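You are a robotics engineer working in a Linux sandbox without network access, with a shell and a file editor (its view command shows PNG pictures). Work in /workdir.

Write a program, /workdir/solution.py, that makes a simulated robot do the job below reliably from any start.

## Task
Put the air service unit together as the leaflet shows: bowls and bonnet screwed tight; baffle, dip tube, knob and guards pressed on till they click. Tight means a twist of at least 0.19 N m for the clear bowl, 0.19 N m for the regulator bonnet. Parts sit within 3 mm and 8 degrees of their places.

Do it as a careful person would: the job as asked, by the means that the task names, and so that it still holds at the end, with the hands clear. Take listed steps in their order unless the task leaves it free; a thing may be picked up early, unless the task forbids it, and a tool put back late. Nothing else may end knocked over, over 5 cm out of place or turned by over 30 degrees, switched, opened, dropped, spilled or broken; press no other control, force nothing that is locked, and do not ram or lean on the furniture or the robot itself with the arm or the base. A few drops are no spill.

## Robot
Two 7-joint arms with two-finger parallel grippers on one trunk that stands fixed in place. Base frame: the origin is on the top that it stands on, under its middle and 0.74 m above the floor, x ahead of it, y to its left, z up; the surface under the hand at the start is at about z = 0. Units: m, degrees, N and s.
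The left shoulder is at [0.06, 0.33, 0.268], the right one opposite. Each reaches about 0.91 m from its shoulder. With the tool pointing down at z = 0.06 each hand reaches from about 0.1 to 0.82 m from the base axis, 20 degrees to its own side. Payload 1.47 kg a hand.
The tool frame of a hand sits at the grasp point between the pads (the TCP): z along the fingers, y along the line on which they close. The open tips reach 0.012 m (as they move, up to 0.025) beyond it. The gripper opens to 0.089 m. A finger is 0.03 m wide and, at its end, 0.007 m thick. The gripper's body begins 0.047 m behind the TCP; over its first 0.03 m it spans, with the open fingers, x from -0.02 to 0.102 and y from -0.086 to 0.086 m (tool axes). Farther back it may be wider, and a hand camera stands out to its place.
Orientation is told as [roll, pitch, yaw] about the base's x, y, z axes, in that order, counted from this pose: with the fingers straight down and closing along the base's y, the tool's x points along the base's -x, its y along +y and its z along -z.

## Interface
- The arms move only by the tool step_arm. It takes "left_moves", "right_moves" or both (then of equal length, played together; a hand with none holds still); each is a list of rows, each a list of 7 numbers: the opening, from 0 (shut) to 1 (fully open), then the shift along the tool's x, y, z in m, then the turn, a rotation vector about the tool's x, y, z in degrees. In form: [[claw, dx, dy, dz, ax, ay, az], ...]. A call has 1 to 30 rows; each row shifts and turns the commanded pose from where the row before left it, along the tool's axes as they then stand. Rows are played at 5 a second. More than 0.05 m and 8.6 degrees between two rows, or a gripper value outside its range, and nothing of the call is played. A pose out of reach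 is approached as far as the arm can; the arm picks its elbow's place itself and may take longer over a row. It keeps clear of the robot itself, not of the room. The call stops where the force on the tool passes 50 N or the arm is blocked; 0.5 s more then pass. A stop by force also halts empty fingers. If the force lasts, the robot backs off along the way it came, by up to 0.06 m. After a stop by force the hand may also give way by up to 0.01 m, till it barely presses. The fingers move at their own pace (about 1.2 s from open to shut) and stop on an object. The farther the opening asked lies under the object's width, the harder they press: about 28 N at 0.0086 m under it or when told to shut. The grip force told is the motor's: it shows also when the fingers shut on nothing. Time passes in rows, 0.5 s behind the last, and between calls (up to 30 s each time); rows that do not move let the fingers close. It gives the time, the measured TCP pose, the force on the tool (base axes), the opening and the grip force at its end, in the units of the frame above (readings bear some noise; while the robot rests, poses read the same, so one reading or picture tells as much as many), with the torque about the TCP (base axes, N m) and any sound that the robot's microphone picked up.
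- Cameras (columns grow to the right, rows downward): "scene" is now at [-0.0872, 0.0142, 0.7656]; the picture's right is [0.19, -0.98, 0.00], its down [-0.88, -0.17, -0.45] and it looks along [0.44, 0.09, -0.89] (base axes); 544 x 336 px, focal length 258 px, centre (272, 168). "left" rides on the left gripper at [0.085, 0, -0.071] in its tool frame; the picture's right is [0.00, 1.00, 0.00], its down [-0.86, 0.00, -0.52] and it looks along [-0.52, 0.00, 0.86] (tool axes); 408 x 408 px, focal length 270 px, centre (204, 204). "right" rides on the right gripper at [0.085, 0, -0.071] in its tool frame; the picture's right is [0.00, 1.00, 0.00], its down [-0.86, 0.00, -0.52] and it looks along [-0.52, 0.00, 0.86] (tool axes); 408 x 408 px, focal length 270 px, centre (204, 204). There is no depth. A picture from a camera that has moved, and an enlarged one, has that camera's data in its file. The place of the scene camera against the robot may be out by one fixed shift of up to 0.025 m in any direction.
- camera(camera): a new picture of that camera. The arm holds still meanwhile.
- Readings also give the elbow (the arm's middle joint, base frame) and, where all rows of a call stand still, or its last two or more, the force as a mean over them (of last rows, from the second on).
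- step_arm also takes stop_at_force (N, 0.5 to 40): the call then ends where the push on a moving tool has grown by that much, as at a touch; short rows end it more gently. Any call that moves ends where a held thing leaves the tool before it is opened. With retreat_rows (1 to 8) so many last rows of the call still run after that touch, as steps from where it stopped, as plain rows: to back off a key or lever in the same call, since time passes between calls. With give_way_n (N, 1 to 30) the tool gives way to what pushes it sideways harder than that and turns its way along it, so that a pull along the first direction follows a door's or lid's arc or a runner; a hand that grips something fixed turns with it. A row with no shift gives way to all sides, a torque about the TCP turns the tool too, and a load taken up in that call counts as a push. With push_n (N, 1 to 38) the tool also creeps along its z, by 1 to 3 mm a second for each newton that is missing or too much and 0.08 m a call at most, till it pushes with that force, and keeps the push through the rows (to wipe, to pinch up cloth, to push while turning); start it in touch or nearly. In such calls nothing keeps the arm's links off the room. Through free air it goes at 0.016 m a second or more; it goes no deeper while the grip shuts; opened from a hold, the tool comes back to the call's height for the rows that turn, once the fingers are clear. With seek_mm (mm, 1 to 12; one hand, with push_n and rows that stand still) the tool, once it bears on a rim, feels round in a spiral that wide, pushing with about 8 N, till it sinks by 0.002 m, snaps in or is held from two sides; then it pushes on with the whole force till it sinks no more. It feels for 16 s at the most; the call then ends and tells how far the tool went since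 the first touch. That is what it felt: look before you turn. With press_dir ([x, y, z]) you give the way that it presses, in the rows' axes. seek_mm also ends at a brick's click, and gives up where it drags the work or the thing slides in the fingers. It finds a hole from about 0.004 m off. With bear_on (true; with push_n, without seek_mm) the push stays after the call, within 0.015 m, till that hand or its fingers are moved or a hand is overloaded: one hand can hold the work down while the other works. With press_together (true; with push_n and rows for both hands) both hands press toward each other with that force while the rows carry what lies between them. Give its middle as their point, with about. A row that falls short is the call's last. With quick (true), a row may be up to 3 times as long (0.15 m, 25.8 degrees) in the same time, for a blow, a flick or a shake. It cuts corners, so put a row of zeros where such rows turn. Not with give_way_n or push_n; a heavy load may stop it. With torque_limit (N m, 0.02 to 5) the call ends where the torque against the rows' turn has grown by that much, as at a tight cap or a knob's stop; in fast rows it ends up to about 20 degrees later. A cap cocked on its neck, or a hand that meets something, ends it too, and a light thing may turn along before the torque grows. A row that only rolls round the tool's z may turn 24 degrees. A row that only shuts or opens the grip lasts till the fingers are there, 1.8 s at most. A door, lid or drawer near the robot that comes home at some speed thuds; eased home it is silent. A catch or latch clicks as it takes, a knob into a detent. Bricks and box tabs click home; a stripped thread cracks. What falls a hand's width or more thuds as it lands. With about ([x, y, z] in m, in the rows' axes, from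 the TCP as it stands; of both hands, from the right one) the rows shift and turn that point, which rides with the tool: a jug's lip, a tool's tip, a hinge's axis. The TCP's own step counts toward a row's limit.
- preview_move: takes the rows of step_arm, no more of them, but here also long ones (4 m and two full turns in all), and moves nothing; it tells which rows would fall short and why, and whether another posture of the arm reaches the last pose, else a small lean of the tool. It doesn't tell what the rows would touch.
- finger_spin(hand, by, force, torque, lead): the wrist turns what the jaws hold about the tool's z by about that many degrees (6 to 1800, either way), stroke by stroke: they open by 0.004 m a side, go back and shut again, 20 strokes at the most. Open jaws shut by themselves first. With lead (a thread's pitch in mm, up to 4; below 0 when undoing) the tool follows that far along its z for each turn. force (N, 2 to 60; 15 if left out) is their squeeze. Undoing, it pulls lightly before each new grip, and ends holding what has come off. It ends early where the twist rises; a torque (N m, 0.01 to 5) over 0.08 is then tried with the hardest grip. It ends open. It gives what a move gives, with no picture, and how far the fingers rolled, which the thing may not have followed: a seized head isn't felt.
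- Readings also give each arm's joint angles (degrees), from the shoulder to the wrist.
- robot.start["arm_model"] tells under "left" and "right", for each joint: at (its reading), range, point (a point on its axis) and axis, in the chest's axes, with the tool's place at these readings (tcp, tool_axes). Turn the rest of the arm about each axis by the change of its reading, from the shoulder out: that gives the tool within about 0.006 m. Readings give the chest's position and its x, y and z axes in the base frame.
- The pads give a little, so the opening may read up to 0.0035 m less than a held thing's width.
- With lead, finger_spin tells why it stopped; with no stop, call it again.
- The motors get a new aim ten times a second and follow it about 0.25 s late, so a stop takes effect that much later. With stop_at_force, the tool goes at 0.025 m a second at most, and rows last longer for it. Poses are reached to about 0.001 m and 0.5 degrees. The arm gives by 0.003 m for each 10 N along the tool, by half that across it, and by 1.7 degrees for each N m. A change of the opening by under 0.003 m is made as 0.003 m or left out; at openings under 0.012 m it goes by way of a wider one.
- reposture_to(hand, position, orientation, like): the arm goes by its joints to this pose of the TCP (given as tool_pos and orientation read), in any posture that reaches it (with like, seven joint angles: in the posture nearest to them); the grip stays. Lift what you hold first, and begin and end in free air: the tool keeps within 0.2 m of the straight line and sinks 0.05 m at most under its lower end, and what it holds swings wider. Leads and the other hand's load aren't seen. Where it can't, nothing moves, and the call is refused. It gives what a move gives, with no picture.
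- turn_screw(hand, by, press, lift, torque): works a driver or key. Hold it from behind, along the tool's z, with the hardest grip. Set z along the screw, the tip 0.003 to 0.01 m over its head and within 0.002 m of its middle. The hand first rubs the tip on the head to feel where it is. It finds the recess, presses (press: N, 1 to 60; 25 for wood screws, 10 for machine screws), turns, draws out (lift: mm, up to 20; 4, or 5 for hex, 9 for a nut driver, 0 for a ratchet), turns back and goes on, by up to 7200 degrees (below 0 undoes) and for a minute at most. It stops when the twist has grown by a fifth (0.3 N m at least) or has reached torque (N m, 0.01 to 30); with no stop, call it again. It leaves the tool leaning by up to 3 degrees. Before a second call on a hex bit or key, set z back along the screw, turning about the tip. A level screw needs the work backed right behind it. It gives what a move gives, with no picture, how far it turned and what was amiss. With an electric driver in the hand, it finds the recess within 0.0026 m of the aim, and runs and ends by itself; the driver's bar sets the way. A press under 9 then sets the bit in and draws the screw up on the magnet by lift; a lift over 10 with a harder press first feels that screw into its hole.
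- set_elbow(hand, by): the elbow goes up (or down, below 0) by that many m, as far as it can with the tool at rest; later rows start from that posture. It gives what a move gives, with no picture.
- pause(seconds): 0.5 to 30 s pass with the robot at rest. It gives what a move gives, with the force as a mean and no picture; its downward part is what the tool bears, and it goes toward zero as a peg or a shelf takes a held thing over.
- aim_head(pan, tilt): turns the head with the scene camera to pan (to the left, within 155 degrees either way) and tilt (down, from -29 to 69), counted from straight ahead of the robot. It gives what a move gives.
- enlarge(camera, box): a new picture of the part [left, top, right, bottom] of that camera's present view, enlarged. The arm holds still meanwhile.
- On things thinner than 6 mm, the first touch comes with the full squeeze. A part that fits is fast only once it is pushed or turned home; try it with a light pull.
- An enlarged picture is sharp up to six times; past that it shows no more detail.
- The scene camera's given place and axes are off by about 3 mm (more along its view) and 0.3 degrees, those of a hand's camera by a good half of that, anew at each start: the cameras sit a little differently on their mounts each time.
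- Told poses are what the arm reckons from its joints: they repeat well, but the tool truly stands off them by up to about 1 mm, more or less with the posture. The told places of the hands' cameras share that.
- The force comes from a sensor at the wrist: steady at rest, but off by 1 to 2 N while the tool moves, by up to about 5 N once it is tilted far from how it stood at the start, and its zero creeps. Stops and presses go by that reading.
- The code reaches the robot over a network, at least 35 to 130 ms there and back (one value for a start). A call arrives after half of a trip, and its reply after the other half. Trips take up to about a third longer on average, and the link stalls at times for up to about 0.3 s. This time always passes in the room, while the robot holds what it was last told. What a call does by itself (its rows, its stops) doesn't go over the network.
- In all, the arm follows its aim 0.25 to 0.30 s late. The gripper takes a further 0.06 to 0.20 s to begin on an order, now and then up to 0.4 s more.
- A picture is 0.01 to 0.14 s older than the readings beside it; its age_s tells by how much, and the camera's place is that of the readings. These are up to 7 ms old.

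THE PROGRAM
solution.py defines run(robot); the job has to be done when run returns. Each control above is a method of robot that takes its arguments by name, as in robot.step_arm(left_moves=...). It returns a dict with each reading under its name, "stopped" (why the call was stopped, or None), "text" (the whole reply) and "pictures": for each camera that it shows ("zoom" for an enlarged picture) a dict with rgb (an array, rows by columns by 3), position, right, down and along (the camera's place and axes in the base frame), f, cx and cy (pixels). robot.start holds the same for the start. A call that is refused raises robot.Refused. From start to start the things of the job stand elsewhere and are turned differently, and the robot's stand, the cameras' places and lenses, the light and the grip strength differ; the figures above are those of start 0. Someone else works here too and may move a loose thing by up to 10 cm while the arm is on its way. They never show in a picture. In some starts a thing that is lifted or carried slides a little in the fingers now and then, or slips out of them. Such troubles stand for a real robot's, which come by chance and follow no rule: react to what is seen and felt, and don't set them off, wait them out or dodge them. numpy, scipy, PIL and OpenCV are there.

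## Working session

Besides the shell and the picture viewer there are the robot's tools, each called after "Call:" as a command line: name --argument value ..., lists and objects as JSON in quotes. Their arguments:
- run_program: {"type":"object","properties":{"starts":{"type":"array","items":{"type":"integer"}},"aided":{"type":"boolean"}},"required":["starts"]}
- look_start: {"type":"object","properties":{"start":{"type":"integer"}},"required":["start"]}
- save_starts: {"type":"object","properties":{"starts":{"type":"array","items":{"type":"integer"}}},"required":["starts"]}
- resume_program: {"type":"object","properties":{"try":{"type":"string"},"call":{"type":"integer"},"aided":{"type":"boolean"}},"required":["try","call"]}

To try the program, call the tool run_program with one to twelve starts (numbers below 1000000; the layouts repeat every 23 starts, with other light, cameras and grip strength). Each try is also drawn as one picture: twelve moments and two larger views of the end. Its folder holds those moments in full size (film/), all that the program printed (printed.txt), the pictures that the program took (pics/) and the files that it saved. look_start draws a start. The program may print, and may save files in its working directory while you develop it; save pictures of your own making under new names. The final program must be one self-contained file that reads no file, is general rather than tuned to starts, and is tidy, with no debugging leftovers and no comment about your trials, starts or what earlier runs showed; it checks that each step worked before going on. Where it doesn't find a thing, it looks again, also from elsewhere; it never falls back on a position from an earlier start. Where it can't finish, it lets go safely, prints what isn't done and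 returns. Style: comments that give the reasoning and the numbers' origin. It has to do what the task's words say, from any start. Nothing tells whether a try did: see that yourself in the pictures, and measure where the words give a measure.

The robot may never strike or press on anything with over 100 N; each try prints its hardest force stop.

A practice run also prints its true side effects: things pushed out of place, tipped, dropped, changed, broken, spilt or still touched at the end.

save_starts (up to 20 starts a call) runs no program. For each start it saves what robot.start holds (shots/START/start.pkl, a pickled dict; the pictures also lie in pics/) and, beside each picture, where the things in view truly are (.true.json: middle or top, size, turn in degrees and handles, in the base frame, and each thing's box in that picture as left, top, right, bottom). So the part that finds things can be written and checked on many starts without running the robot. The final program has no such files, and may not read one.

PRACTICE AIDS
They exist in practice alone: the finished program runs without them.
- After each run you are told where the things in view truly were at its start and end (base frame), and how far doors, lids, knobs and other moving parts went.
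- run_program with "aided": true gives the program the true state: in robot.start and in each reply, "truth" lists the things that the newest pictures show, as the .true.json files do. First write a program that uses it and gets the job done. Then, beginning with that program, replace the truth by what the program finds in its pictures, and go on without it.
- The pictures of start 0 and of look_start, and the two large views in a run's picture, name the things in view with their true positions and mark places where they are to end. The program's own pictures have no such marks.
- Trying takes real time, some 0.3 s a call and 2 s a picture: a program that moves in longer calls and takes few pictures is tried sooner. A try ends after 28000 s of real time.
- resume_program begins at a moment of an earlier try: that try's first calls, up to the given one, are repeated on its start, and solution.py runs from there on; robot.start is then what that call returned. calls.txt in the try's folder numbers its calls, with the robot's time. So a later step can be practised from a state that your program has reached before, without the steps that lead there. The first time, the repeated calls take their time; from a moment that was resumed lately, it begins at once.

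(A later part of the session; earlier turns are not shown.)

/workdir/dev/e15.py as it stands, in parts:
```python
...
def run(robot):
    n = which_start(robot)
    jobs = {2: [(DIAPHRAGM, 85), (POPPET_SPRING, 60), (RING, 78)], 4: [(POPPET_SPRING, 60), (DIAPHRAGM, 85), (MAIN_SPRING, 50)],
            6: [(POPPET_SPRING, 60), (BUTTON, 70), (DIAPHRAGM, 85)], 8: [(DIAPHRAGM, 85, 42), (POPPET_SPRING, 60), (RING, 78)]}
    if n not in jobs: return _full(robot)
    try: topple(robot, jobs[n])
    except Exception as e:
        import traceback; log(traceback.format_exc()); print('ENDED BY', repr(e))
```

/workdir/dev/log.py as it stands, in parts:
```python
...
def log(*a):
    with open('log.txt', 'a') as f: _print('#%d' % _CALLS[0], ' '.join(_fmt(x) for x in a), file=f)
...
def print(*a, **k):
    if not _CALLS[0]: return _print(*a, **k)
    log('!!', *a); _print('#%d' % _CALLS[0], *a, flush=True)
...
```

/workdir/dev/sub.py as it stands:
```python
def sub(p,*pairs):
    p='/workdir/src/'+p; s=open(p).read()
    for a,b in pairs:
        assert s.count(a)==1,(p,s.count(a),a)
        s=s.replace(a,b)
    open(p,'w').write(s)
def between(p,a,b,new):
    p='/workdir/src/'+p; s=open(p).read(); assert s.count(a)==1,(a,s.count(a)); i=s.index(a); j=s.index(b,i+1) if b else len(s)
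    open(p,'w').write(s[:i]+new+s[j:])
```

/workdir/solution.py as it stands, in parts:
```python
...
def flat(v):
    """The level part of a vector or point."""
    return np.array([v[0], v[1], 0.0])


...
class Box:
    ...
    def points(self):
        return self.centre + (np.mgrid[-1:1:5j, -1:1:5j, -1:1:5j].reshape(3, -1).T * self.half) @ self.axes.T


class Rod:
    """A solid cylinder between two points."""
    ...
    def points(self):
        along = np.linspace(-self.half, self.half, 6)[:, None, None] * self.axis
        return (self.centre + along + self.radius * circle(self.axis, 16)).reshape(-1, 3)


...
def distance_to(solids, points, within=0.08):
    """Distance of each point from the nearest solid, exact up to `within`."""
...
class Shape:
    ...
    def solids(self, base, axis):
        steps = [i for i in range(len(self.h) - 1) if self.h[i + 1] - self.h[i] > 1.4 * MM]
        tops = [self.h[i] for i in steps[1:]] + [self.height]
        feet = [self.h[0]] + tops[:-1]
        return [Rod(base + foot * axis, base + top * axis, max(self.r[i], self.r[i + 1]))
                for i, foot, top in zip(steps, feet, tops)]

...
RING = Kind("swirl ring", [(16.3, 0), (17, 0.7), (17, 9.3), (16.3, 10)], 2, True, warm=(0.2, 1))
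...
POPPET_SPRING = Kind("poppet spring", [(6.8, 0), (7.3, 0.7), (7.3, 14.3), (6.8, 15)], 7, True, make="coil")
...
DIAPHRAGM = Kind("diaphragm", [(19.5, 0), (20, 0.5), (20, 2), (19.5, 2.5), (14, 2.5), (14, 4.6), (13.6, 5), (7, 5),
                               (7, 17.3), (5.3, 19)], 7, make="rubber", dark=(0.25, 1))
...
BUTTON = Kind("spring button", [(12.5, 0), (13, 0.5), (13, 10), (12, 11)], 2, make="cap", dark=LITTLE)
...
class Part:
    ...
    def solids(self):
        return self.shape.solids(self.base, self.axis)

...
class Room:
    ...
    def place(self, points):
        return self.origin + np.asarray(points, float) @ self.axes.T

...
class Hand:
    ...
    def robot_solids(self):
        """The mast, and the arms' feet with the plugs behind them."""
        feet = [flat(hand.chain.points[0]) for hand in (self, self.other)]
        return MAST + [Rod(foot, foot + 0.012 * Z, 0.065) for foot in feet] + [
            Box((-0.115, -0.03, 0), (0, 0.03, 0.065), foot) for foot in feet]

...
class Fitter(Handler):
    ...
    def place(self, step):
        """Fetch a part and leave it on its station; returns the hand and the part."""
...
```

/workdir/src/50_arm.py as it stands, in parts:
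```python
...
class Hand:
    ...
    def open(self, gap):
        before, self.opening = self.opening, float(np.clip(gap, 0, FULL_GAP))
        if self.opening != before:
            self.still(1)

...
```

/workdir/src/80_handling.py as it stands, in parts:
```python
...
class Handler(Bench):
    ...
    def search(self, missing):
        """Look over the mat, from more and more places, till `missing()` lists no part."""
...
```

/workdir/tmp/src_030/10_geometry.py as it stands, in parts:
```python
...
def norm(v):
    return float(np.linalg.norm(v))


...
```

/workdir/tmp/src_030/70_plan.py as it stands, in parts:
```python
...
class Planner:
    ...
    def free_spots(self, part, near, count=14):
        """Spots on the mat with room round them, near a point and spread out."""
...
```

View /workdir/pics/a.png

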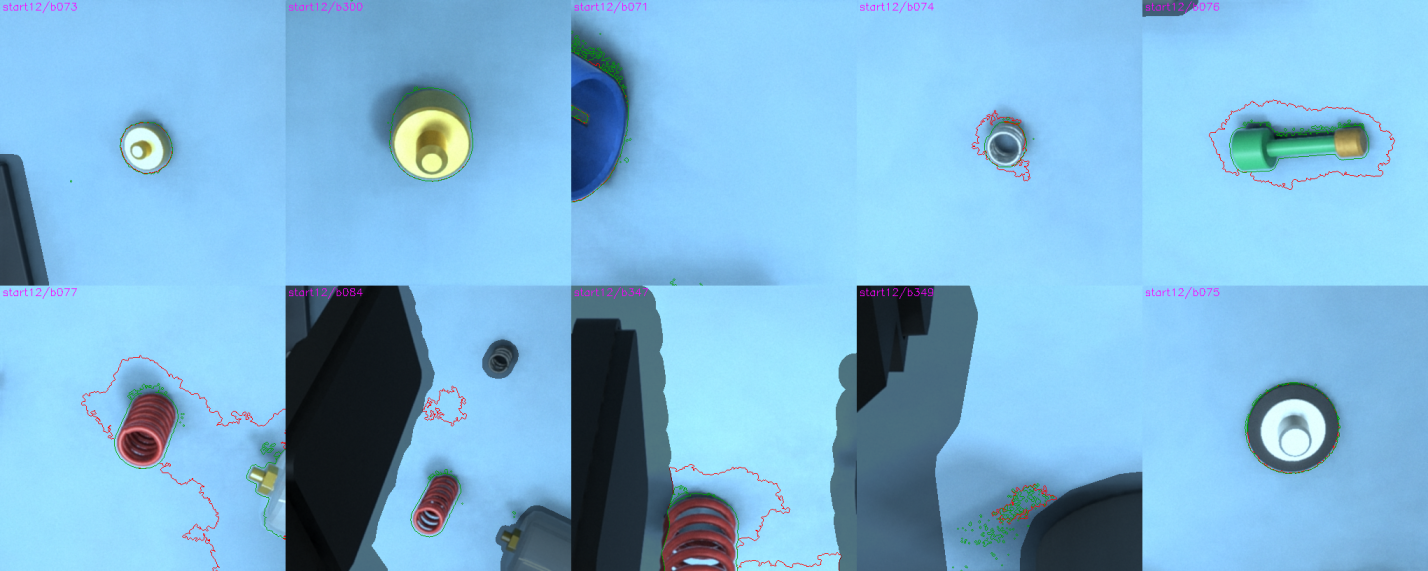

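Call:
run_program --starts '[2,4,6,8,12,13,1,3,7]' --aided true

```text
start 2: the program ran to its end; ended at 1160 s after 667 calls; force stops 0; side effects: none; picture: runs/031_start2/film.png
truly, at the start (base frame, m): swirl ring middle [0.136, 0.213, 0.005], turned -44.0 degrees; filter element middle [0.282, -0.032, 0.017], turned -115.0 degrees; poppet spring middle [0.344, -0.194, 0.008], turned -20.0 degrees; brass poppet middle [0.435, -0.031, 0.009], turned -40.0 degrees; regulator diaphragm middle [0.109, -0.13, 0.01], turned 117.0 degrees; main spring middle [0.384, -0.326, 0.018], turned -172.0 degrees; spring button middle [0.329, -0.476, 0.006], turned -101.0 degrees; filter baffle middle [0.265, 0.229, 0.009], turned 142.0 degrees; clear bowl middle [0.228, 0.333, 0.022], turned 105.0 degrees; bowl guard middle [0.422, 0.186, 0.026], turned -12.0 degrees; clear bowl middle [0.16, -0.013, 0.022], turned 60.0 degrees; bowl guard middle [0.459, 0.384, 0.026], turned 18.0 degrees; regulator bonnet middle [0.243, -0.322, 0.021], turned 69.0 degrees; regulator knob middle [0.422, -0.183, 0.011], turned -39.0 degrees; dip tube middle [0.456, -0.377, 0.009], turned -113.0 degrees; leaflet middle [0.627, -0.01, 0.133], turned -90.0 degrees
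truly, at the end (base frame, m): clear bowl middle [0.348, -0.098, 0.106], turned -158.0 degrees; bowl guard middle [0.348, -0.098, 0.088], turned -15.0 degrees; clear bowl middle [0.348, 0.078, 0.106], turned 82.0 degrees; bowl guard middle [0.348, 0.078, 0.088], turned 151.0 degrees; regulator bonnet middle [0.348, -0.01, 0.11], turned 142.0 degrees; regulator knob middle [0.348, -0.01, 0.145], turned -38.0 degrees; dip tube middle [0.348, -0.098, 0.096], turned 179.0 degrees
#663 The unit is put together.

start 4: the program ran to its end; ended at 1202 s after 653 calls; force stops 0; side effects: none; picture: runs/031_start4/film.png
truly, at the start (base frame, m): swirl ring middle [0.457, 0.374, 0.005], turned -6.0 degrees; filter element middle [0.225, 0.021, 0.017], turned 47.0 degrees; poppet spring middle [0.265, 0.175, 0.008], turned -53.0 degrees; regulator diaphragm middle [0.141, -0.156, 0.01], turned -132.0 degrees; main spring middle [0.327, -0.203, 0.018], turned 45.0 degrees; spring button middle [0.426, -0.116, 0.006], turned 12.0 degrees; filter baffle middle [0.429, 0.231, 0.009], turned 1.0 degrees; clear bowl middle [0.467, 0.072, 0.022], turned 22.0 degrees; bowl guard middle [0.349, 0.392, 0.026], turned -171.0 degrees; clear bowl middle [0.13, 0.014, 0.022], turned -6.0 degrees; bowl guard middle [0.256, 0.285, 0.026], turned -153.0 degrees; regulator bonnet middle [0.35, -0.331, 0.021], turned 159.0 degrees; regulator knob middle [0.473, -0.2, 0.011], turned 35.0 degrees; dip tube middle [0.532, -0.324, 0.009], turned -136.0 degrees; leaflet middle [0.627, 0.04, 0.133], turned -90.0 degrees
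truly, at the end (base frame, m): swirl ring middle [0.348, 0.128, 0.071], turned -81.0 degrees; filter element middle [0.348, 0.128, 0.093], turned 92.0 degrees; filter baffle middle [0.348, 0.128, 0.119], turned 1.0 degrees; clear bowl middle [0.348, -0.048, 0.106], turned -123.0 degrees; bowl guard middle [0.348, 0.128, 0.088], turned -59.0 degrees; clear bowl middle [0.348, 0.128, 0.106], turned -113.0 degrees; bowl guard middle [0.348, -0.048, 0.088], turned 15.0 degrees; regulator bonnet middle [0.348, 0.04, 0.11], turned -114.0 degrees; regulator knob middle [0.348, 0.04, 0.145], turned 36.0 degrees; dip tube middle [0.348, -0.048, 0.096], turned -173.0 degrees
#650 The unit is put together.

start 6: the program ran to its end; ended at 1234 s after 699 calls; force stops 0; side effects: none; picture: runs/031_start6/film.png
truly, at the start (base frame, m): swirl ring middle [0.216, 0.072, 0.005], turned -161.0 degrees; filter element middle [0.392, 0.044, 0.017], turned -73.0 degrees; poppet spring middle [0.367, -0.431, 0.008], turned 122.0 degrees; brass poppet middle [0.224, -0.1, 0.009], turned -60.0 degrees; regulator diaphragm middle [0.371, -0.515, 0.01], turned 104.0 degrees; main spring middle [0.212, -0.328, 0.018], turned -72.0 degrees; spring button middle [0.194, -0.265, 0.006], turned -62.0 degrees; filter baffle middle [0.142, 0.143, 0.009], turned -151.0 degrees; clear bowl middle [0.199, -0.165, 0.022], turned 121.0 degrees; bowl guard middle [0.285, 0.407, 0.026], turned -106.0 degrees; clear bowl middle [0.087, -0.144, 0.022], turned 56.0 degrees; bowl guard middle [0.31, 0.16, 0.026], turned -103.0 degrees; regulator bonnet middle [0.279, -0.408, 0.021], turned 125.0 degrees; regulator knob middle [0.328, -0.318, 0.011], turned 63.0 degrees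; dip tube middle [0.414, -0.127, 0.009], turned -159.0 degrees; leaflet middle [0.568, -0.141, 0.133], turned -89.0 degrees
truly, at the end (base frame, m): 
#696 The unit is put together.

start 8: the program ran to its end; ended at 1188 s after 664 calls; force stops 0; side effects: none; picture: runs/031_start8/film.png
truly, at the start (base frame, m): swirl ring middle [0.215, 0.269, 0.005], turned 42.0 degrees; filter element middle [0.417, 0.085, 0.017], turned 66.0 degrees; poppet spring middle [0.267, -0.21, 0.008], turned 80.0 degrees; brass poppet middle [0.294, -0.383, 0.009], turned 147.0 degrees; regulator diaphragm middle [0.108, -0.13, 0.01], turned 19.0 degrees; main spring middle [0.329, -0.259, 0.018], turned -51.0 degrees; spring button middle [0.426, -0.277, 0.006], turned 139.0 degrees; filter baffle middle [0.465, 0.147, 0.009], turned 126.0 degrees; clear bowl middle [0.405, 0.36, 0.022], turned 180.0 degrees; bowl guard middle [0.368, 0.242, 0.026], turned 140.0 degrees; clear bowl middle [0.145, 0.006, 0.022], turned 36.0 degrees; bowl guard middle [0.26, 0.401, 0.026], turned -65.0 degrees; regulator bonnet middle [0.425, -0.04, 0.021], turned -128.0 degrees; regulator knob middle [0.246, 0.002, 0.011], turned -116.0 degrees; dip tube middle [0.474, -0.343, 0.009], turned 102.0 degrees; leaflet middle [0.627, 0.04, 0.133], turned -90.0 degrees
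truly, at the end (base frame, m): 
#144 baffle: things are not where they seemed to be
#191 dip tube: the dip tube slipped out of the fingers
#662 The unit is put together.

start 12: the program ran to its end; ended at 1313 s after 716 calls; force stops 0; side effects: none; picture: runs/031_start12/film.png
truly, at the start (base frame, m): filter element middle [0.185, 0.287, 0.017], turned -93.0 degrees; brass poppet middle [0.394, -0.116, 0.009], turned 60.0 degrees; regulator diaphragm middle [0.277, -0.291, 0.01], turned 42.0 degrees; main spring middle [0.216, -0.148, 0.018], turned 33.0 degrees; spring button middle [0.135, 0.13, 0.006], turned 100.0 degrees; filter baffle middle [0.269, 0.149, 0.009], turned 178.0 degrees; clear bowl middle [0.445, 0.304, 0.022], turned -173.0 degrees; bowl guard middle [0.483, 0.403, 0.026], turned -84.0 degrees; clear bowl middle [0.174, -0.238, 0.022], turned 63.0 degrees; bowl guard middle [0.468, 0.051, 0.026], turned -31.0 degrees; regulator bonnet middle [0.434, -0.241, 0.021], turned -131.0 degrees; regulator knob middle [0.185, -0.334, 0.011], turned 176.0 degrees; dip tube middle [0.233, -0.049, 0.009], turned -87.0 degrees; leaflet middle [0.627, 0.09, 0.133], turned -90.0 degrees
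truly, at the end (base frame, m): 
#604 guard: things are not where they seemed to be
#713 The unit is put together.

start 13: the program ran to its end; ended at 1125 s after 624 calls; force stops 0; side effects: none; picture: runs/031_start13/film.png
truly, at the start (base frame, m): swirl ring middle [0.437, 0.176, 0.005], turned 128.0 degrees; filter element middle [0.387, 0.338, 0.017], turned -38.0 degrees; brass poppet middle [0.196, 0.177, 0.009], turned -83.0 degrees; regulator diaphragm middle [0.246, 0.148, 0.01], turned -76.0 degrees; main spring middle [0.442, -0.014, 0.018], turned 43.0 degrees; spring button middle [0.342, -0.052, 0.006], turned 81.0 degrees; filter baffle middle [0.477, 0.296, 0.009], turned -10.0 degrees; clear bowl middle [0.343, 0.544, 0.022], turned -2.0 degrees; bowl guard middle [0.59, 0.532, 0.026], turned -121.0 degrees; clear bowl middle [0.223, 0.007, 0.022], turned 29.0 degrees; bowl guard middle [0.301, 0.421, 0.026], turned 77.0 degrees; regulator bonnet middle [0.523, -0.22, 0.021], turned 178.0 degrees; regulator knob middle [0.347, -0.277, 0.011], turned 85.0 degrees; dip tube middle [0.215, -0.125, 0.009], turned -137.0 degrees; leaflet middle [0.627, 0.14, 0.133], turned -90.0 degrees
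truly, at the end (base frame, m): filter baffle middle [0.348, 0.228, 0.119], turned -11.0 degrees; clear bowl middle [0.348, 0.228, 0.106], turned -158.0 degrees; bowl guard middle [0.348, 0.052, 0.088], turned 106.0 degrees; clear bowl middle [0.348, 0.052, 0.106], turned -114.0 degrees; bowl guard middle [0.348, 0.228, 0.088], turned 61.0 degrees; regulator bonnet middle [0.348, 0.14, 0.11], turned -81.0 degrees; regulator knob middle [0.348, 0.14, 0.145], turned -170.0 degrees; dip tube middle [0.348, 0.052, 0.096], turned 16.0 degrees
#621 The unit is put together.

start 1: the program ran to its end; ended at 2610 s after 1898 calls; force stops 0; side effects: none; picture: runs/031_start1/film.png
truly, at the start (base frame, m): swirl ring middle [0.444, 0.126, 0.005], turned 136.0 degrees; filter element middle [0.231, 0.245, 0.017], turned -8.0 degrees; poppet spring middle [0.49, -0.34, 0.008], turned -66.0 degrees; brass poppet middle [0.368, -0.414, 0.009], turned 42.0 degrees; regulator diaphragm middle [0.261, 0.074, 0.01], turned 53.0 degrees; main spring middle [0.11, -0.014, 0.018], turned -66.0 degrees; spring button middle [0.423, -0.122, 0.006], turned -125.0 degrees; filter baffle middle [0.386, 0.337, 0.009], turned 111.0 degrees; clear bowl middle [0.419, 0.024, 0.022], turned 75.0 degrees; bowl guard middle [0.472, 0.22, 0.026], turned -63.0 degrees; clear bowl middle [0.234, -0.068, 0.022], turned -67.0 degrees; bowl guard middle [0.237, 0.17, 0.026], turned -128.0 degrees; regulator knob middle [0.431, -0.25, 0.011], turned -159.0 degrees; dip tube middle [0.427, -0.344, 0.009], turned -119.0 degrees; leaflet middle [0.627, -0.06, 0.133], turned -90.0 degrees
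truly, at the end (base frame, m): swirl ring middle [0.348, 0.028, 0.071], turned 136.0 degrees; filter element middle [0.348, 0.028, 0.093], turned -53.0 degrees; regulator diaphragm middle [0.348, -0.06, 0.092], turned 24.0 degrees; spring button middle [0.348, -0.061, 0.123], turned -141.0 degrees; filter baffle middle [0.348, 0.028, 0.119], turned 111.0 degrees; clear bowl middle [0.419, 0.024, 0.022], turned 75.0 degrees; bowl guard middle [0.472, 0.22, 0.026], turned -63.0 degrees; clear bowl middle [0.234, -0.068, 0.022], turned -67.0 degrees; bowl guard middle [0.237, 0.17, 0.026], turned -128.0 degrees; regulator bonnet middle [0.131, -0.724, 0.021], turned 103.0 degrees; regulator knob middle [0.431, -0.25, 0.011], turned -159.0 degrees; dip tube middle [0.348, -0.148, 0.096], turned 104.0 degrees
#380 bonnet: the bonnet slipped out of the fingers
#461 bonnet: the bonnet is not to be found
#542 bonnet: the bonnet is not to be found
#621 bonnet: the bonnet is not to be found
#699 bonnet: the bonnet is not to be found
#778 bonnet: the bonnet is not to be found
#857 bonnet: the bonnet is not to be found
#936 bonnet: the bonnet is not to be found
#1015 bonnet: the bonnet is not to be found
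#1094 bonnet: the bonnet is not to be found
#1174 bonnet: the bonnet is not to be found
#1255 bonnet: the bonnet is not to be found
#1334 bonnet: the bonnet is not to be found
#1414 bonnet: the bonnet is not to be found
#1493 bonnet: the bonnet is not to be found
#1574 bonnet: the bonnet is not to be found
#1656 bonnet: the bonnet is not to be found
#1735 bonnet: the bonnet is not to be found
#1817 bonnet: the bonnet is not to be found
#1897 bonnet: the bonnet is not to be found
#1897 Stopped: gave up on the bonnet. Not done: bonnet on the regulator, knob on the regulator, bowl on the filter, bowl on the oiler, guard on the filter, guard on the oiler

start 3: the program ran to its end; ended at 1214 s after 683 calls; force stops 0; side effects: none; picture: runs/031_start3/film.png
truly, at the start (base frame, m): swirl ring middle [0.447, 0.291, 0.005], turned 28.0 degrees; filter element middle [0.193, 0.195, 0.017], turned -109.0 degrees; poppet spring middle [0.449, 0.023, 0.008], turned 134.0 degrees; brass poppet middle [0.49, -0.069, 0.009], turned 137.0 degrees; regulator diaphragm middle [0.237, -0.004, 0.01], turned -149.0 degrees; main spring middle [0.316, -0.208, 0.018], turned -30.0 degrees; spring button middle [0.274, -0.265, 0.006], turned 27.0 degrees; filter baffle middle [0.173, -0.083, 0.009], turned -95.0 degrees; clear bowl middle [0.13, 0.105, 0.022], turned 131.0 degrees; bowl guard middle [0.269, 0.156, 0.026], turned 161.0 degrees; clear bowl middle [0.513, -0.294, 0.022], turned 119.0 degrees; bowl guard middle [0.353, 0.394, 0.026], turned 162.0 degrees; regulator bonnet middle [0.233, -0.361, 0.021], turned -164.0 degrees; regulator knob middle [0.405, -0.148, 0.011], turned 151.0 degrees; dip tube middle [0.494, -0.208, 0.009], turned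 -180.0 degrees; leaflet middle [0.617, 0.033, 0.133], turned -89.0 degrees
truly, at the end (base frame, m): swirl ring middle [0.348, 0.128, 0.071], turned -17.0 degrees; filter baffle middle [0.348, 0.128, 0.119], turned -33.0 degrees; clear bowl middle [0.348, -0.048, 0.106], turned -74.0 degrees; bowl guard middle [0.348, -0.048, 0.088], turned -134.0 degrees; clear bowl middle [0.348, 0.128, 0.106], turned -41.0 degrees; bowl guard middle [0.348, 0.128, 0.088], turned -120.0 degrees; regulator bonnet middle [0.348, 0.04, 0.11], turned 129.0 degrees; regulator knob middle [0.348, 0.04, 0.145], turned 151.0 degrees; dip tube middle [0.348, -0.048, 0.096], turned -159.0 degrees
#192 dip tube: things are not where they seemed to be
#681 The unit is put together.

start 7: the program ran to its end; ended at 1416 s after 831 calls; force stops 0; side effects: none; picture: runs/031_start7/film.png
truly, at the start (base frame, m): swirl ring middle [0.404, 0.286, 0.005], turned -87.0 degrees; filter element middle [0.328, 0.35, 0.017], turned 159.0 degrees; poppet spring middle [0.486, 0.022, 0.008], turned 173.0 degrees; brass poppet middle [0.265, -0.108, 0.009], turned 124.0 degrees; regulator diaphragm middle [0.18, -0.335, 0.01], turned -176.0 degrees; main spring middle [0.178, -0.182, 0.018], turned 53.0 degrees; spring button middle [0.481, -0.036, 0.006], turned 5.0 degrees; filter baffle middle [0.264, 0.163, 0.009], turned -122.0 degrees; clear bowl middle [0.444, 0.18, 0.022], turned -15.0 degrees; bowl guard middle [0.247, 0.253, 0.026], turned -110.0 degrees; clear bowl middle [0.19, 0.006, 0.022], turned 167.0 degrees; bowl guard middle [0.182, 0.135, 0.026], turned -81.0 degrees; regulator bonnet middle [0.578, -0.3, 0.021], turned 50.0 degrees; regulator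 knob middle [0.37, -0.171, 0.011], turned 15.0 degrees; dip tube middle [0.401, -0.465, 0.009], turned -82.0 degrees; leaflet middle [0.627, 0.04, 0.133], turned -90.0 degrees
truly, at the end (base frame, m): 
#289 diaphragm: the diaphragm slipped out of the fingers
#314 diaphragm: the diaphragm slipped out of the fingers
#430 bonnet: things are not where they seemed to be
#449 bonnet: the bonnet has slid in the fingers
#790 guard: the guard slipped out of the fingers
#829 The unit is put together.
```

```bash
cd /workdir && cat src/40_room.py && grep -n -B14 -A22 "the bonnet slipped" runs/031_start1/log.txt | cut -c1-260; tail -c 300 solution.py
```

```text
# ---------------------------------------------------------------- the bench

# The unit's stations lie on a row 88.5 mm apart; each is a turned boss on a block 56 mm high.
STATION_Y = dict(filter=0.0885, regulator=0.0, oiler=-0.0885)
STATION_SHAPES = dict(
    filter=Shape((18.3, 56), (18.3, 65.5), (17.8, 66), (4, 66), (4, 118), (2.7, 119.5)),
    regulator=Shape((25, 56), (25, 72), (20.8, 72), (20.8, 81.3), (20.1, 82)),
    oiler=Shape((18.3, 56), (18.3, 65.5), (17.8, 66), (3, 66), (3, 79.3), (1.8, 80.5)))
# The bright faces that mark the stations in a picture: their height and the radii of their rims.
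RIMS = dict(filter=(0.066, [0.0177]), oiler=(0.066, [0.0177]), regulator=(0.082, [0.01975, 0.00925]))
BLOCK_TOP = 0.056
PLATE = np.array([0.040, 0.151, 0.006])
LEAFLET_LEAN, LEAFLET_HALF_WIDTH, LEAFLET_LENGTH = 26.0, 0.21, 0.296
TABLE = Box((-2, -2, -1), (2, 2, 0))
# The robot's own mast: its foot, the bracket on it and the pole that leans back.
MAST = [Rod((0, 0, 0), (0, 0, 0.092), 0.048), Box((-0.115, -0.028, 0.088), (0.071, 0.028, 0.115)),
        Rod((-0.01, 0, 0.11), (-0.2, 0, 0.72), 0.024), Box((-0.22, -0.07, 0.69), (-0.04, 0.07, 0.86))]


class Room:
    """The unit, the bench round it and the parts on it. The unit's axes have their origin under
    the regulator, x toward the leaflet and y toward the filter."""

    def __init__(self, origin, axes):
        self.origin, self.axes, self.parts = origin, axes, []
        self.leaflet = None   # the middle of its lower edge and its turn, in the unit's axes
        self.mat = np.array([[-0.43, -0.6], [0.39, 0.6]])   # walls stand on its far and left edges

    def place(self, points):
        return self.origin + np.asarray(points, float) @ self.axes.T

    def local(self, points):
        return (points - self.origin) @ self.axes

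    def station(self, name):
        return self.place([0, STATION_Y[name], 0])

    def box(self, low, high):
        return Box(low, high, self.origin, self.axes)

    def unit_solids(self):
        solids = [self.box(PLATE * [-1, -1, 0], PLATE), self.box((-0.031, -0.122, 0), (0.031, 0.122, 0.056)),
                  self.box((-0.011, -0.140, 0), (0.011, 0.140, 0.042)),       # air ports
                  self.box((-0.047, -0.015, 0.010), (0, 0.015, 0.042))]       # gauge
        for name, shape in STATION_SHAPES.items():
            solids += shape.solids(self.station(name), Z)
        return solids

    def fixed_solids(self):
        """The unit with what has been fitted to it, and the leaflet with its prop."""
        edge, axes = self.place(self.leaflet[0]), self.axes @ self.leaflet[1]
        half = LEAFLET_HALF_WIDTH + 0.006   # its place is known to a pixel or two of the head's picture
        solids = self.unit_solids() + [Box((-0.006, -half, 0), (0.08, half, LEAFLET_LENGTH), edge, axes @ turn(Y, LEAFLET_LEAN)),
                                       Box((0.05, -half, 0), (0.22, half, 0.1), edge, axes)]
        return solids + [solid for part in self.parts if part.fitted for solid in part.solids()]

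    def loose(self, skip=None):
        """The parts that are known to lie on the mat."""
        return [part for part in self.parts if part is not skip and part.base is not None and not (part.hand or part.fitted)]

    def at_hand(self, kind):
        return [part for part in self.loose() if part.kind is kind]

    def solids(self, skip=None):
        """All that an arm must keep off, the table's top aside."""
        (_, right), (back, left) = self.mat
        return self.fixed_solids() + [solid for part in self.loose(skip) for solid in part.solids()] + [
            self.box((back, -2, -1), (2, 2, 2)), self.box((-2, left, -1), (2, 2, 2)),
            # The next bench, with someone else's small parts and leaflet on it.
            self.box((-0.4, -2, 0), (back, right - 0.03, 0.08)), self.box((0.08, -2, 0), (back, right - 0.1, 0.33))]

    def rim_centre(self, name):
        return self.station(name) + RIMS[name][0] * Z

    def rim_edges(self, name, pitch):
        """Points and tangents of a station's bright rims."""
        spokes = np.vstack([radius * circle(Z, max(16, int(2 * np.pi * radius / pitch))) for radius in RIMS[name][1]])
        return self.rim_centre(name) + spokes, np.cross(Z, spokes) / np.linalg.norm(spokes, axis=1, keepdims=True)


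def polygon_edges(corners, pitch):
    """Points and tangents along a chain of corners."""
    points, tangents = [], []
    for a, b in zip(corners[:-1], corners[1:]):
        points.append(spaced(a, b, max(3, int(norm(b - a) / pitch)))[1:-1])
        tangents.append(np.tile(unit(b - a), (len(points[-1]), 1)))
    return np.vstack(points), np.vstack(tangents)


143-#355 measure bonnet [0.5143, 0.0615, 0.0] 0.0175 0.9244 [196.5, -477.59, 27.51]
144-#357 gripped bonnet 49.9000 50.0000 21.7 [-0.0367, -0.5693, 0.2868] [0.0, 0.0, 0.5]
145-#360 in hand bonnet 908 0.9931 0.7131 0.0000 49.9000 TRUE [0.1, 0.6, 0.5] tilt 100/99
146-#363 in hand bonnet 908 0.8801 0.6260 0.0000 49.9000 TRUE [0.0, -0.1, 0.5] tilt 100/99
147-#365    ~ step_arm 461.1000 [0.2101, -0.5426, 0.0372] F [0.5, -0.1, 0.9] gap 0.0499 row 10 (right hand): FORCE []
148-#365 put down bonnet [0.4393, -0.3402, -0.0581] [0.5, -0.1, 0.9] TRUE [-0.5, 0.5, 0.9] tilt 100/99
149-#367 plan bonnet right 1.5140 -30 69 [-46.47, 0.0, 32.1] 35.0000 49.0000 [0.0, 0.0, 0.09] None [-87.18, -21.62, 0.0, 158.43, 30.43, 61.57, 43.89] [5.6, -16.7, 1.5, 105.8, 0.5, 90.9, 7.2]
150-#371 second look [0.1795, -0.5602, 0.0216] 0.0455 0.0000 0.8707 bonnet [0.2104, -0.5386, 0.0275] [-0.8463, -0.5091, -0.1564]
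151-#372 measure bonnet [-1.8, 2.69, 0.0] 1.1902 0.7709 [210.29, -538.8, 27.51]
152-#374 measure bonnet [0.4216, 0.5271, 0.0] 0.0225 0.7236 [210.71, -538.27, 27.51]
153-#376 gripped bonnet 34.3000 35.0000 20.8 [-0.0705, 0.0739, -0.1706] [-0.3, -0.2, 0.2]
154-#379 in hand bonnet 948 0.3511 0.4128 -5.0275 27.5000 TRUE?
155-#380    ~ step_arm 478.7000 [0.1624, -0.5666, 0.1225] F [0.0, -0.6, -0.1] gap 0.0260 row 1 (right hand): the held thing left the tool; the commanded pose is now the measured one []
156-#380 slid bonnet
157:#380 !! bonnet: the bonnet slipped out of the fingers
158-#461 !! bonnet: the bonnet is not to be found
159-#542 !! bonnet: the bonnet is not to be found
160-#621 !! bonnet: the bonnet is not to be found
161-#699 !! bonnet: the bonnet is not to be found
162-#778 !! bonnet: the bonnet is not to be found
163-#857 !! bonnet: the bonnet is not to be found
164-#936 !! bonnet: the bonnet is not to be found
165-#1015 !! bonnet: the bonnet is not to be found
166-#1094 !! bonnet: the bonnet is not to be found
167-#1174 !! bonnet: the bonnet is not to be found
168-#1217 identify [-0.0038, -0.053, 0.01] 0.0201 0.4984
169-#1255 !! bonnet: the bonnet is not to be found
170-#1265 identify [0.1334, -0.3007, 0.01] 0.0224 0.5642 0.4310 poppet [0.1222, -0.2941, 0.0073] [0.3871, -0.922, 0.0]
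171-#1334 !! bonnet: the bonnet is not to be found
172-#1414 !! bonnet: the bonnet is not to be found
173-#1493 !! bonnet: the bonnet is not to be found
174-#1574 !! bonnet: the bonnet is not to be found
175-#1656 !! bonnet: the bonnet is not to be found
176-#1735 !! bonnet: the bonnet is not to be found
177-#1817 !! bonnet: the bonnet is not to be found
178-#1897 !! bonnet: the bonnet is not to be found
179-#1897 !! Stopped: gave up on the bonnet. Not done: bonnet on the regulator, knob on the regulator, bowl on the filter, bowl on the oiler, guard on the filter, guard on the oiler
og('!!', *a); _print('#%d' % _CALLS[0], *a, flush=True)
def steps(f, which):
    for s in which: f.complete(s)
    for h in f.hands: f.park(h)
_run = run
def run(robot):
    try: _run(robot)
    except Exception as e:
        import traceback; log(traceback.format_exc()); print('ENDED BY', repr(e))
```

View /workdir/runs/031_start1/film.png

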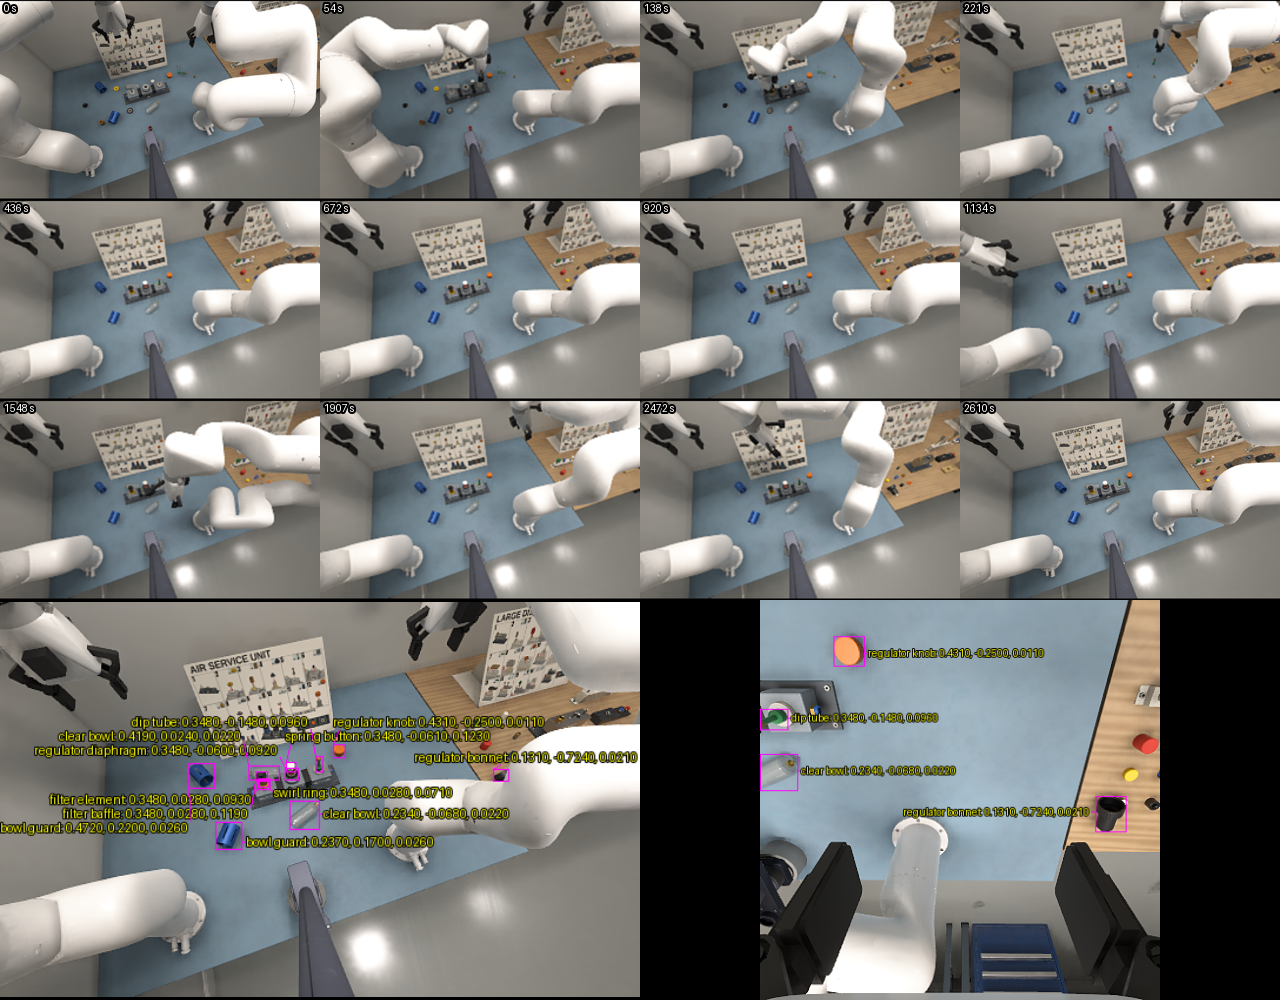

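```bash
cd /workdir && cat > tmp/slips.py <<'E'
import re,glob,numpy as np
for f in sorted(glob.glob('runs/02[4-9]*/log.txt')+glob.glob('runs/03*/log.txt')):
    L=open(f).read().split('\n')
    for i,l in enumerate(L):
        m=re.search(r'!! .*the (.*) slipped out',l)
        if not m: continue
        name=m.group(1); at=None
        for p in L[max(0,i-6):i][::-1]:
            q=re.search(r'~ (\w+) [\d.]+ (\[[^\]]*\]) F',p)
            if q: at=np.array(eval(q.group(2))); how=q.group(1); break
        fd=None
        for p in L[i:i+25]:
            q=re.search(r'identify .* ([\d.]+) '+name+r' (\[[^\]]*\]) (\[[^\]]*\])',p)
            if q and float(q.group(1))>0.72: fd=np.array(eval(q.group(2))); ax=eval(q.group(3)); break
        print(f[5:-8],name,at,how if at is not None else '',fd,'' if fd is None else 'tilt %.0f'%np.degrees(np.arccos(ax[2])),'' if fd is None or at is None else 'dist %.0f'%(1000*np.linalg.norm((fd-at)[:2])))
E
python3 tmp/slips.py; grep -n -B6 -A12 "diaphragm slipped" runs/031_start7/log.txt | cut -c1-220
```

```text
027_start0 dip tube [0.4593 0.1624 0.0915] step_arm None  
027_start0 bonnet [ 0.5667 -0.1517  0.0952] step_arm None  
029_start10 baffle [0.2292 0.0511 0.1206] step_arm [0.2375 0.0418 0.0155] tilt 118 dist 12
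029_start14 filter element [0.3281 0.3695 0.1162] step_arm [0.3324 0.3846 0.013 ] tilt 90 dist 16
029_start5 dip tube [ 0.411  -0.3829  0.1219] step_arm [ 0.4131 -0.4281  0.0111] tilt 94 dist 45
029_start5 dip tube [ 0.4089 -0.4087  0.1369] step_arm [ 0.4081 -0.4094  0.    ] tilt 0 dist 1
029_start5 guard [0.1946 0.1487 0.1264] step_arm [0.1843 0.0286 0.0256] tilt 90 dist 121
029_start9 bonnet [ 0.3491 -0.3505  0.149 ] step_arm [ 0.3855 -0.3333  0.0275] tilt 99 dist 40
030_start10 poppet [0.3429 0.0268 0.1477] reposture_to [ 0.2822 -0.022   0.0073] tilt 90 dist 78
030_start10 guard [0.2919 0.3116 0.1215] reposture_to [0.2912 0.3601 0.    ] tilt 0 dist 49
031_start1 bonnet [ 0.1624 -0.5666  0.1225] step_arm None  
031_start7 diaphragm [ 0.2827 -0.2652  0.1996] reposture_to [ 0.2689 -0.2369  0.0166] tilt 130 dist 31
031_start7 diaphragm [ 0.4071 -0.2834  0.0776] step_arm [ 0.3823 -0.3123  0.0166] tilt 130 dist 38
031_start7 guard [ 0.2969 -0.218   0.1266] step_arm [ 0.2969 -0.2182  0.    ] tilt 0 dist 0
031_start8 dip tube [ 0.4689 -0.3167  0.1136] step_arm [ 0.4828 -0.3485  0.0111] tilt 94 dist 35
116-#279 second look [0.1797, -0.3347, 0.0095] 0.0221 0.0000 0.9844 diaphragm [0.1793, -0.335, 0.0] [0.0, 0.0, 1.0]
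117-#280 measure diaphragm [-0.4588, -0.3363, 0.0] 0.0000 0.9821 [179.28, -335.01, 0.0]
118-#282 measure diaphragm [-0.2879, -0.2013, 0.0] 0.0000 0.9213 [178.99, -335.21, 0.0]
119-#284 gripped diaphragm 10.4000 14.0000 15.2 [-0.5579, 0.2484, 0.5206] [-0.8, -0.4, -0.3]
120-#287 in hand diaphragm 960 0.9490 0.5144 0.1746 10.4000 TRUE [1.0, 0.4, -0.4] tilt 0/0
121-#289    ~ reposture_to 356.6000 [0.2827, -0.2652, 0.1996] F [-1.5, -0.9, -0.4] gap 0.0036 stopped (left hand): the held thing left the tool; the commanded pose is now the measured one ['heard: thud']
122:#289 !! diaphragm: the diaphragm slipped out of the fingers
123-#297 identify [0.2698, -0.2399, 0.01] 0.0196 0.0000 0.9146 diaphragm [0.2689, -0.2369, 0.0166] [0.3142, -0.6986, -0.6428]
124-#297 plan diaphragm right 5.5412 -30 52 [-4.49, 0.0, 18.5] 40.0000 54.0000 [0.0, 0.0, 0.09] None [-3.22, -29.75, 0.0, 164.74, 29.8, 63.29, 44.65] [-12.3, -30.7, -0.6, 116.9, -0.2, 93.8, -12.8]
125-#301 second look [0.2719, -0.2435, 0.0105] 0.0221 0.0000 0.7905 diaphragm [0.2692, -0.2375, 0.0166] [0.3144, -0.6986, -0.6428]
126-#302 measure diaphragm [0.3265, -0.7159, 0.0] 0.0177 0.8333 [269.21, -237.63, 16.61]
127-#304 measure diaphragm [-0.3492, 0.0644, 0.0] 0.0061 0.9525 [268.86, -237.56, 16.61]
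128-#306 gripped diaphragm 28.8000 40.0000 14.8 [0.3425, -0.1551, 0.3166] [0.5, 0.0, 0.7]
129-#309 in hand diaphragm 973 0.9477 0.4866 0.0000 28.8000 TRUE [-0.9, 0.1, 0.5] tilt 130/130
130-#312 in hand diaphragm 973 0.9601 0.5036 0.0000 28.8000 TRUE [-0.1, 0.2, 1.3] tilt 48/48
131-#313    ~ step_arm 390.2000 [0.4071, -0.2834, 0.0776] F [-0.3, 0.1, 0.5] gap 0.0240 row 9 (right hand): the held thing left the tool; the commanded pose is now the measured one []
132:#314 !! diaphragm: the diaphragm slipped out of the fingers
133-#319 identify [0.384, -0.3149, 0.01] 0.0198 0.0000 0.9191 diaphragm [0.3823, -0.3123, 0.0166] [0.5808, -0.4995, -0.6428]
134-#319 plan diaphragm right 5.2159 -30 52 [-4.49, 0.0, 18.5] 40.0000 54.0000 [0.0, 0.0, 0.09] None [-8.69, 3.12, 0.0, 132.13, 16.24, 71.54, 23.18] [-12.3, -30.7, -0.6, 116.9, -0.2, 93.8, -12.8]
135-#323 second look [0.3878, -0.317, 0.0105] 0.0221 0.0000 0.8116 diaphragm [0.3826, -0.313, 0.0166] [0.5812, -0.499, -0.6428]
136-#324 measure diaphragm [0.3988, -1.0078, 0.0] 0.0156 0.8117 [382.71, -313.28, 16.61]
137-#326 measure diaphragm [-0.159, 0.4297, 0.0] 0.0026 0.9311 [382.55, -312.86, 16.61]
138-#328 gripped diaphragm 28.8000 40.0000 13.9 [0.3883, -0.0718, 0.7166] [0.5, 0.4, 0.6]
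139-#331 in hand diaphragm 1120 0.8953 0.4808 0.0000 28.8000 TRUE [-0.6, -0.1, 0.6] tilt 130/130
140-#334 in hand diaphragm 1120 0.9078 0.5137 0.1707 29.2000 TRUE [-0.5, 0.2, 0.0] tilt 48/48
141-#336    ~ step_arm 423.9000 [0.3983, -0.3384, 0.0299] F [0.4, -0.9, -0.1] gap 0.0292 row 10 (right hand): FORCE []
142-#336 put down diaphragm [0.129, 0.8206, 0.1919] [0.4, -0.9, -0.1] TRUE [0.0, -0.3, -0.2] tilt 45/48
143-#338 plan diaphragm right 0.0799 0 None [0.0, 0.0, 32.66] 14.0000 28.0000 [0.0, 0.0, 0.09] None [0.63, -15.94, 0.0, 152.36, 0.0, 43.58, -104.35] [-12.3, -30.7, -0.6, 116.9, -0.2, 93.8, -12.8]
144-#342 second look [0.3983, -0.3259, 0.0095] 0.0221 0.0000 0.9725 diaphragm [0.3981, -0.3307, 0.0] [0.0, 0.0, 1.0]
```

```bash
cd /workdir && cat > tmp/p.py <<'E'
exec(open('/workdir/dev/sub.py').read())
between('70_plan.py','    def free_spots(self','        chosen = []','''    def free_spots(self, part, near, count=14):
        """Spots on the mat with room round them, near a point and spread out. A part that falls can
        roll some 0.2 m, so those near the mat's two open edges are shunned."""
        (front, right), (back, left) = self.room.mat
        grid = np.mgrid[front + 0.2:back - 0.1:0.02, right + 0.1:left - 0.1:0.02, 0:1].reshape(3, -1).T
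        spots, inside = self.room.place(grid), (grid[:, :2] - [front, right]).min(1)
        columns = spots[:, None] + np.array([0.005, 0.05, 0.1])[:, None] * Z
        feet = [Rod(flat(hand.chain.points[0]), hand.chain.points[1], 0.15) for hand in self.hands]
        space = distance_to(self.room.solids(part) + self.hands[0].robot_solids() + feet, columns, 0.11).min(1)
        cost = (np.linalg.norm(spots - flat(near), axis=1) * 3 + (0.11 - space) * 25 + np.maximum(0, 0.27 - inside) * 15
                + 99 * (space < part.shape.radius + 0.02))
''')
E
python3 tmp/p.py; python3 - <<'E'
s=open('/workdir/dev/e15.py').read()
i=s.index('    jobs = {'); j=s.index('    if n not in jobs')
s=s[:i]+'''    jobs = {2: [(POPPET_SPRING, 60), (RING, 78), (DIAPHRAGM, 85, 42)], 6: [(POPPET_SPRING, 60), (BUTTON, 70), (POPPET_SPRING, 60)]}
'''+s[j:]
open('/workdir/dev/e15.py','w').write(s)
E
./build.sh dev/log.py dev/e15.py; tail -5 solution.py
```

```text
2361 solution.py
    jobs = {2: [(POPPET_SPRING, 60), (RING, 78), (DIAPHRAGM, 85, 42)], 6: [(POPPET_SPRING, 60), (BUTTON, 70), (POPPET_SPRING, 60)]}
    if n not in jobs: return _full(robot)
    try: topple(robot, jobs[n])
    except Exception as e:
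        import traceback; log(traceback.format_exc()); print('ENDED BY', repr(e))
```

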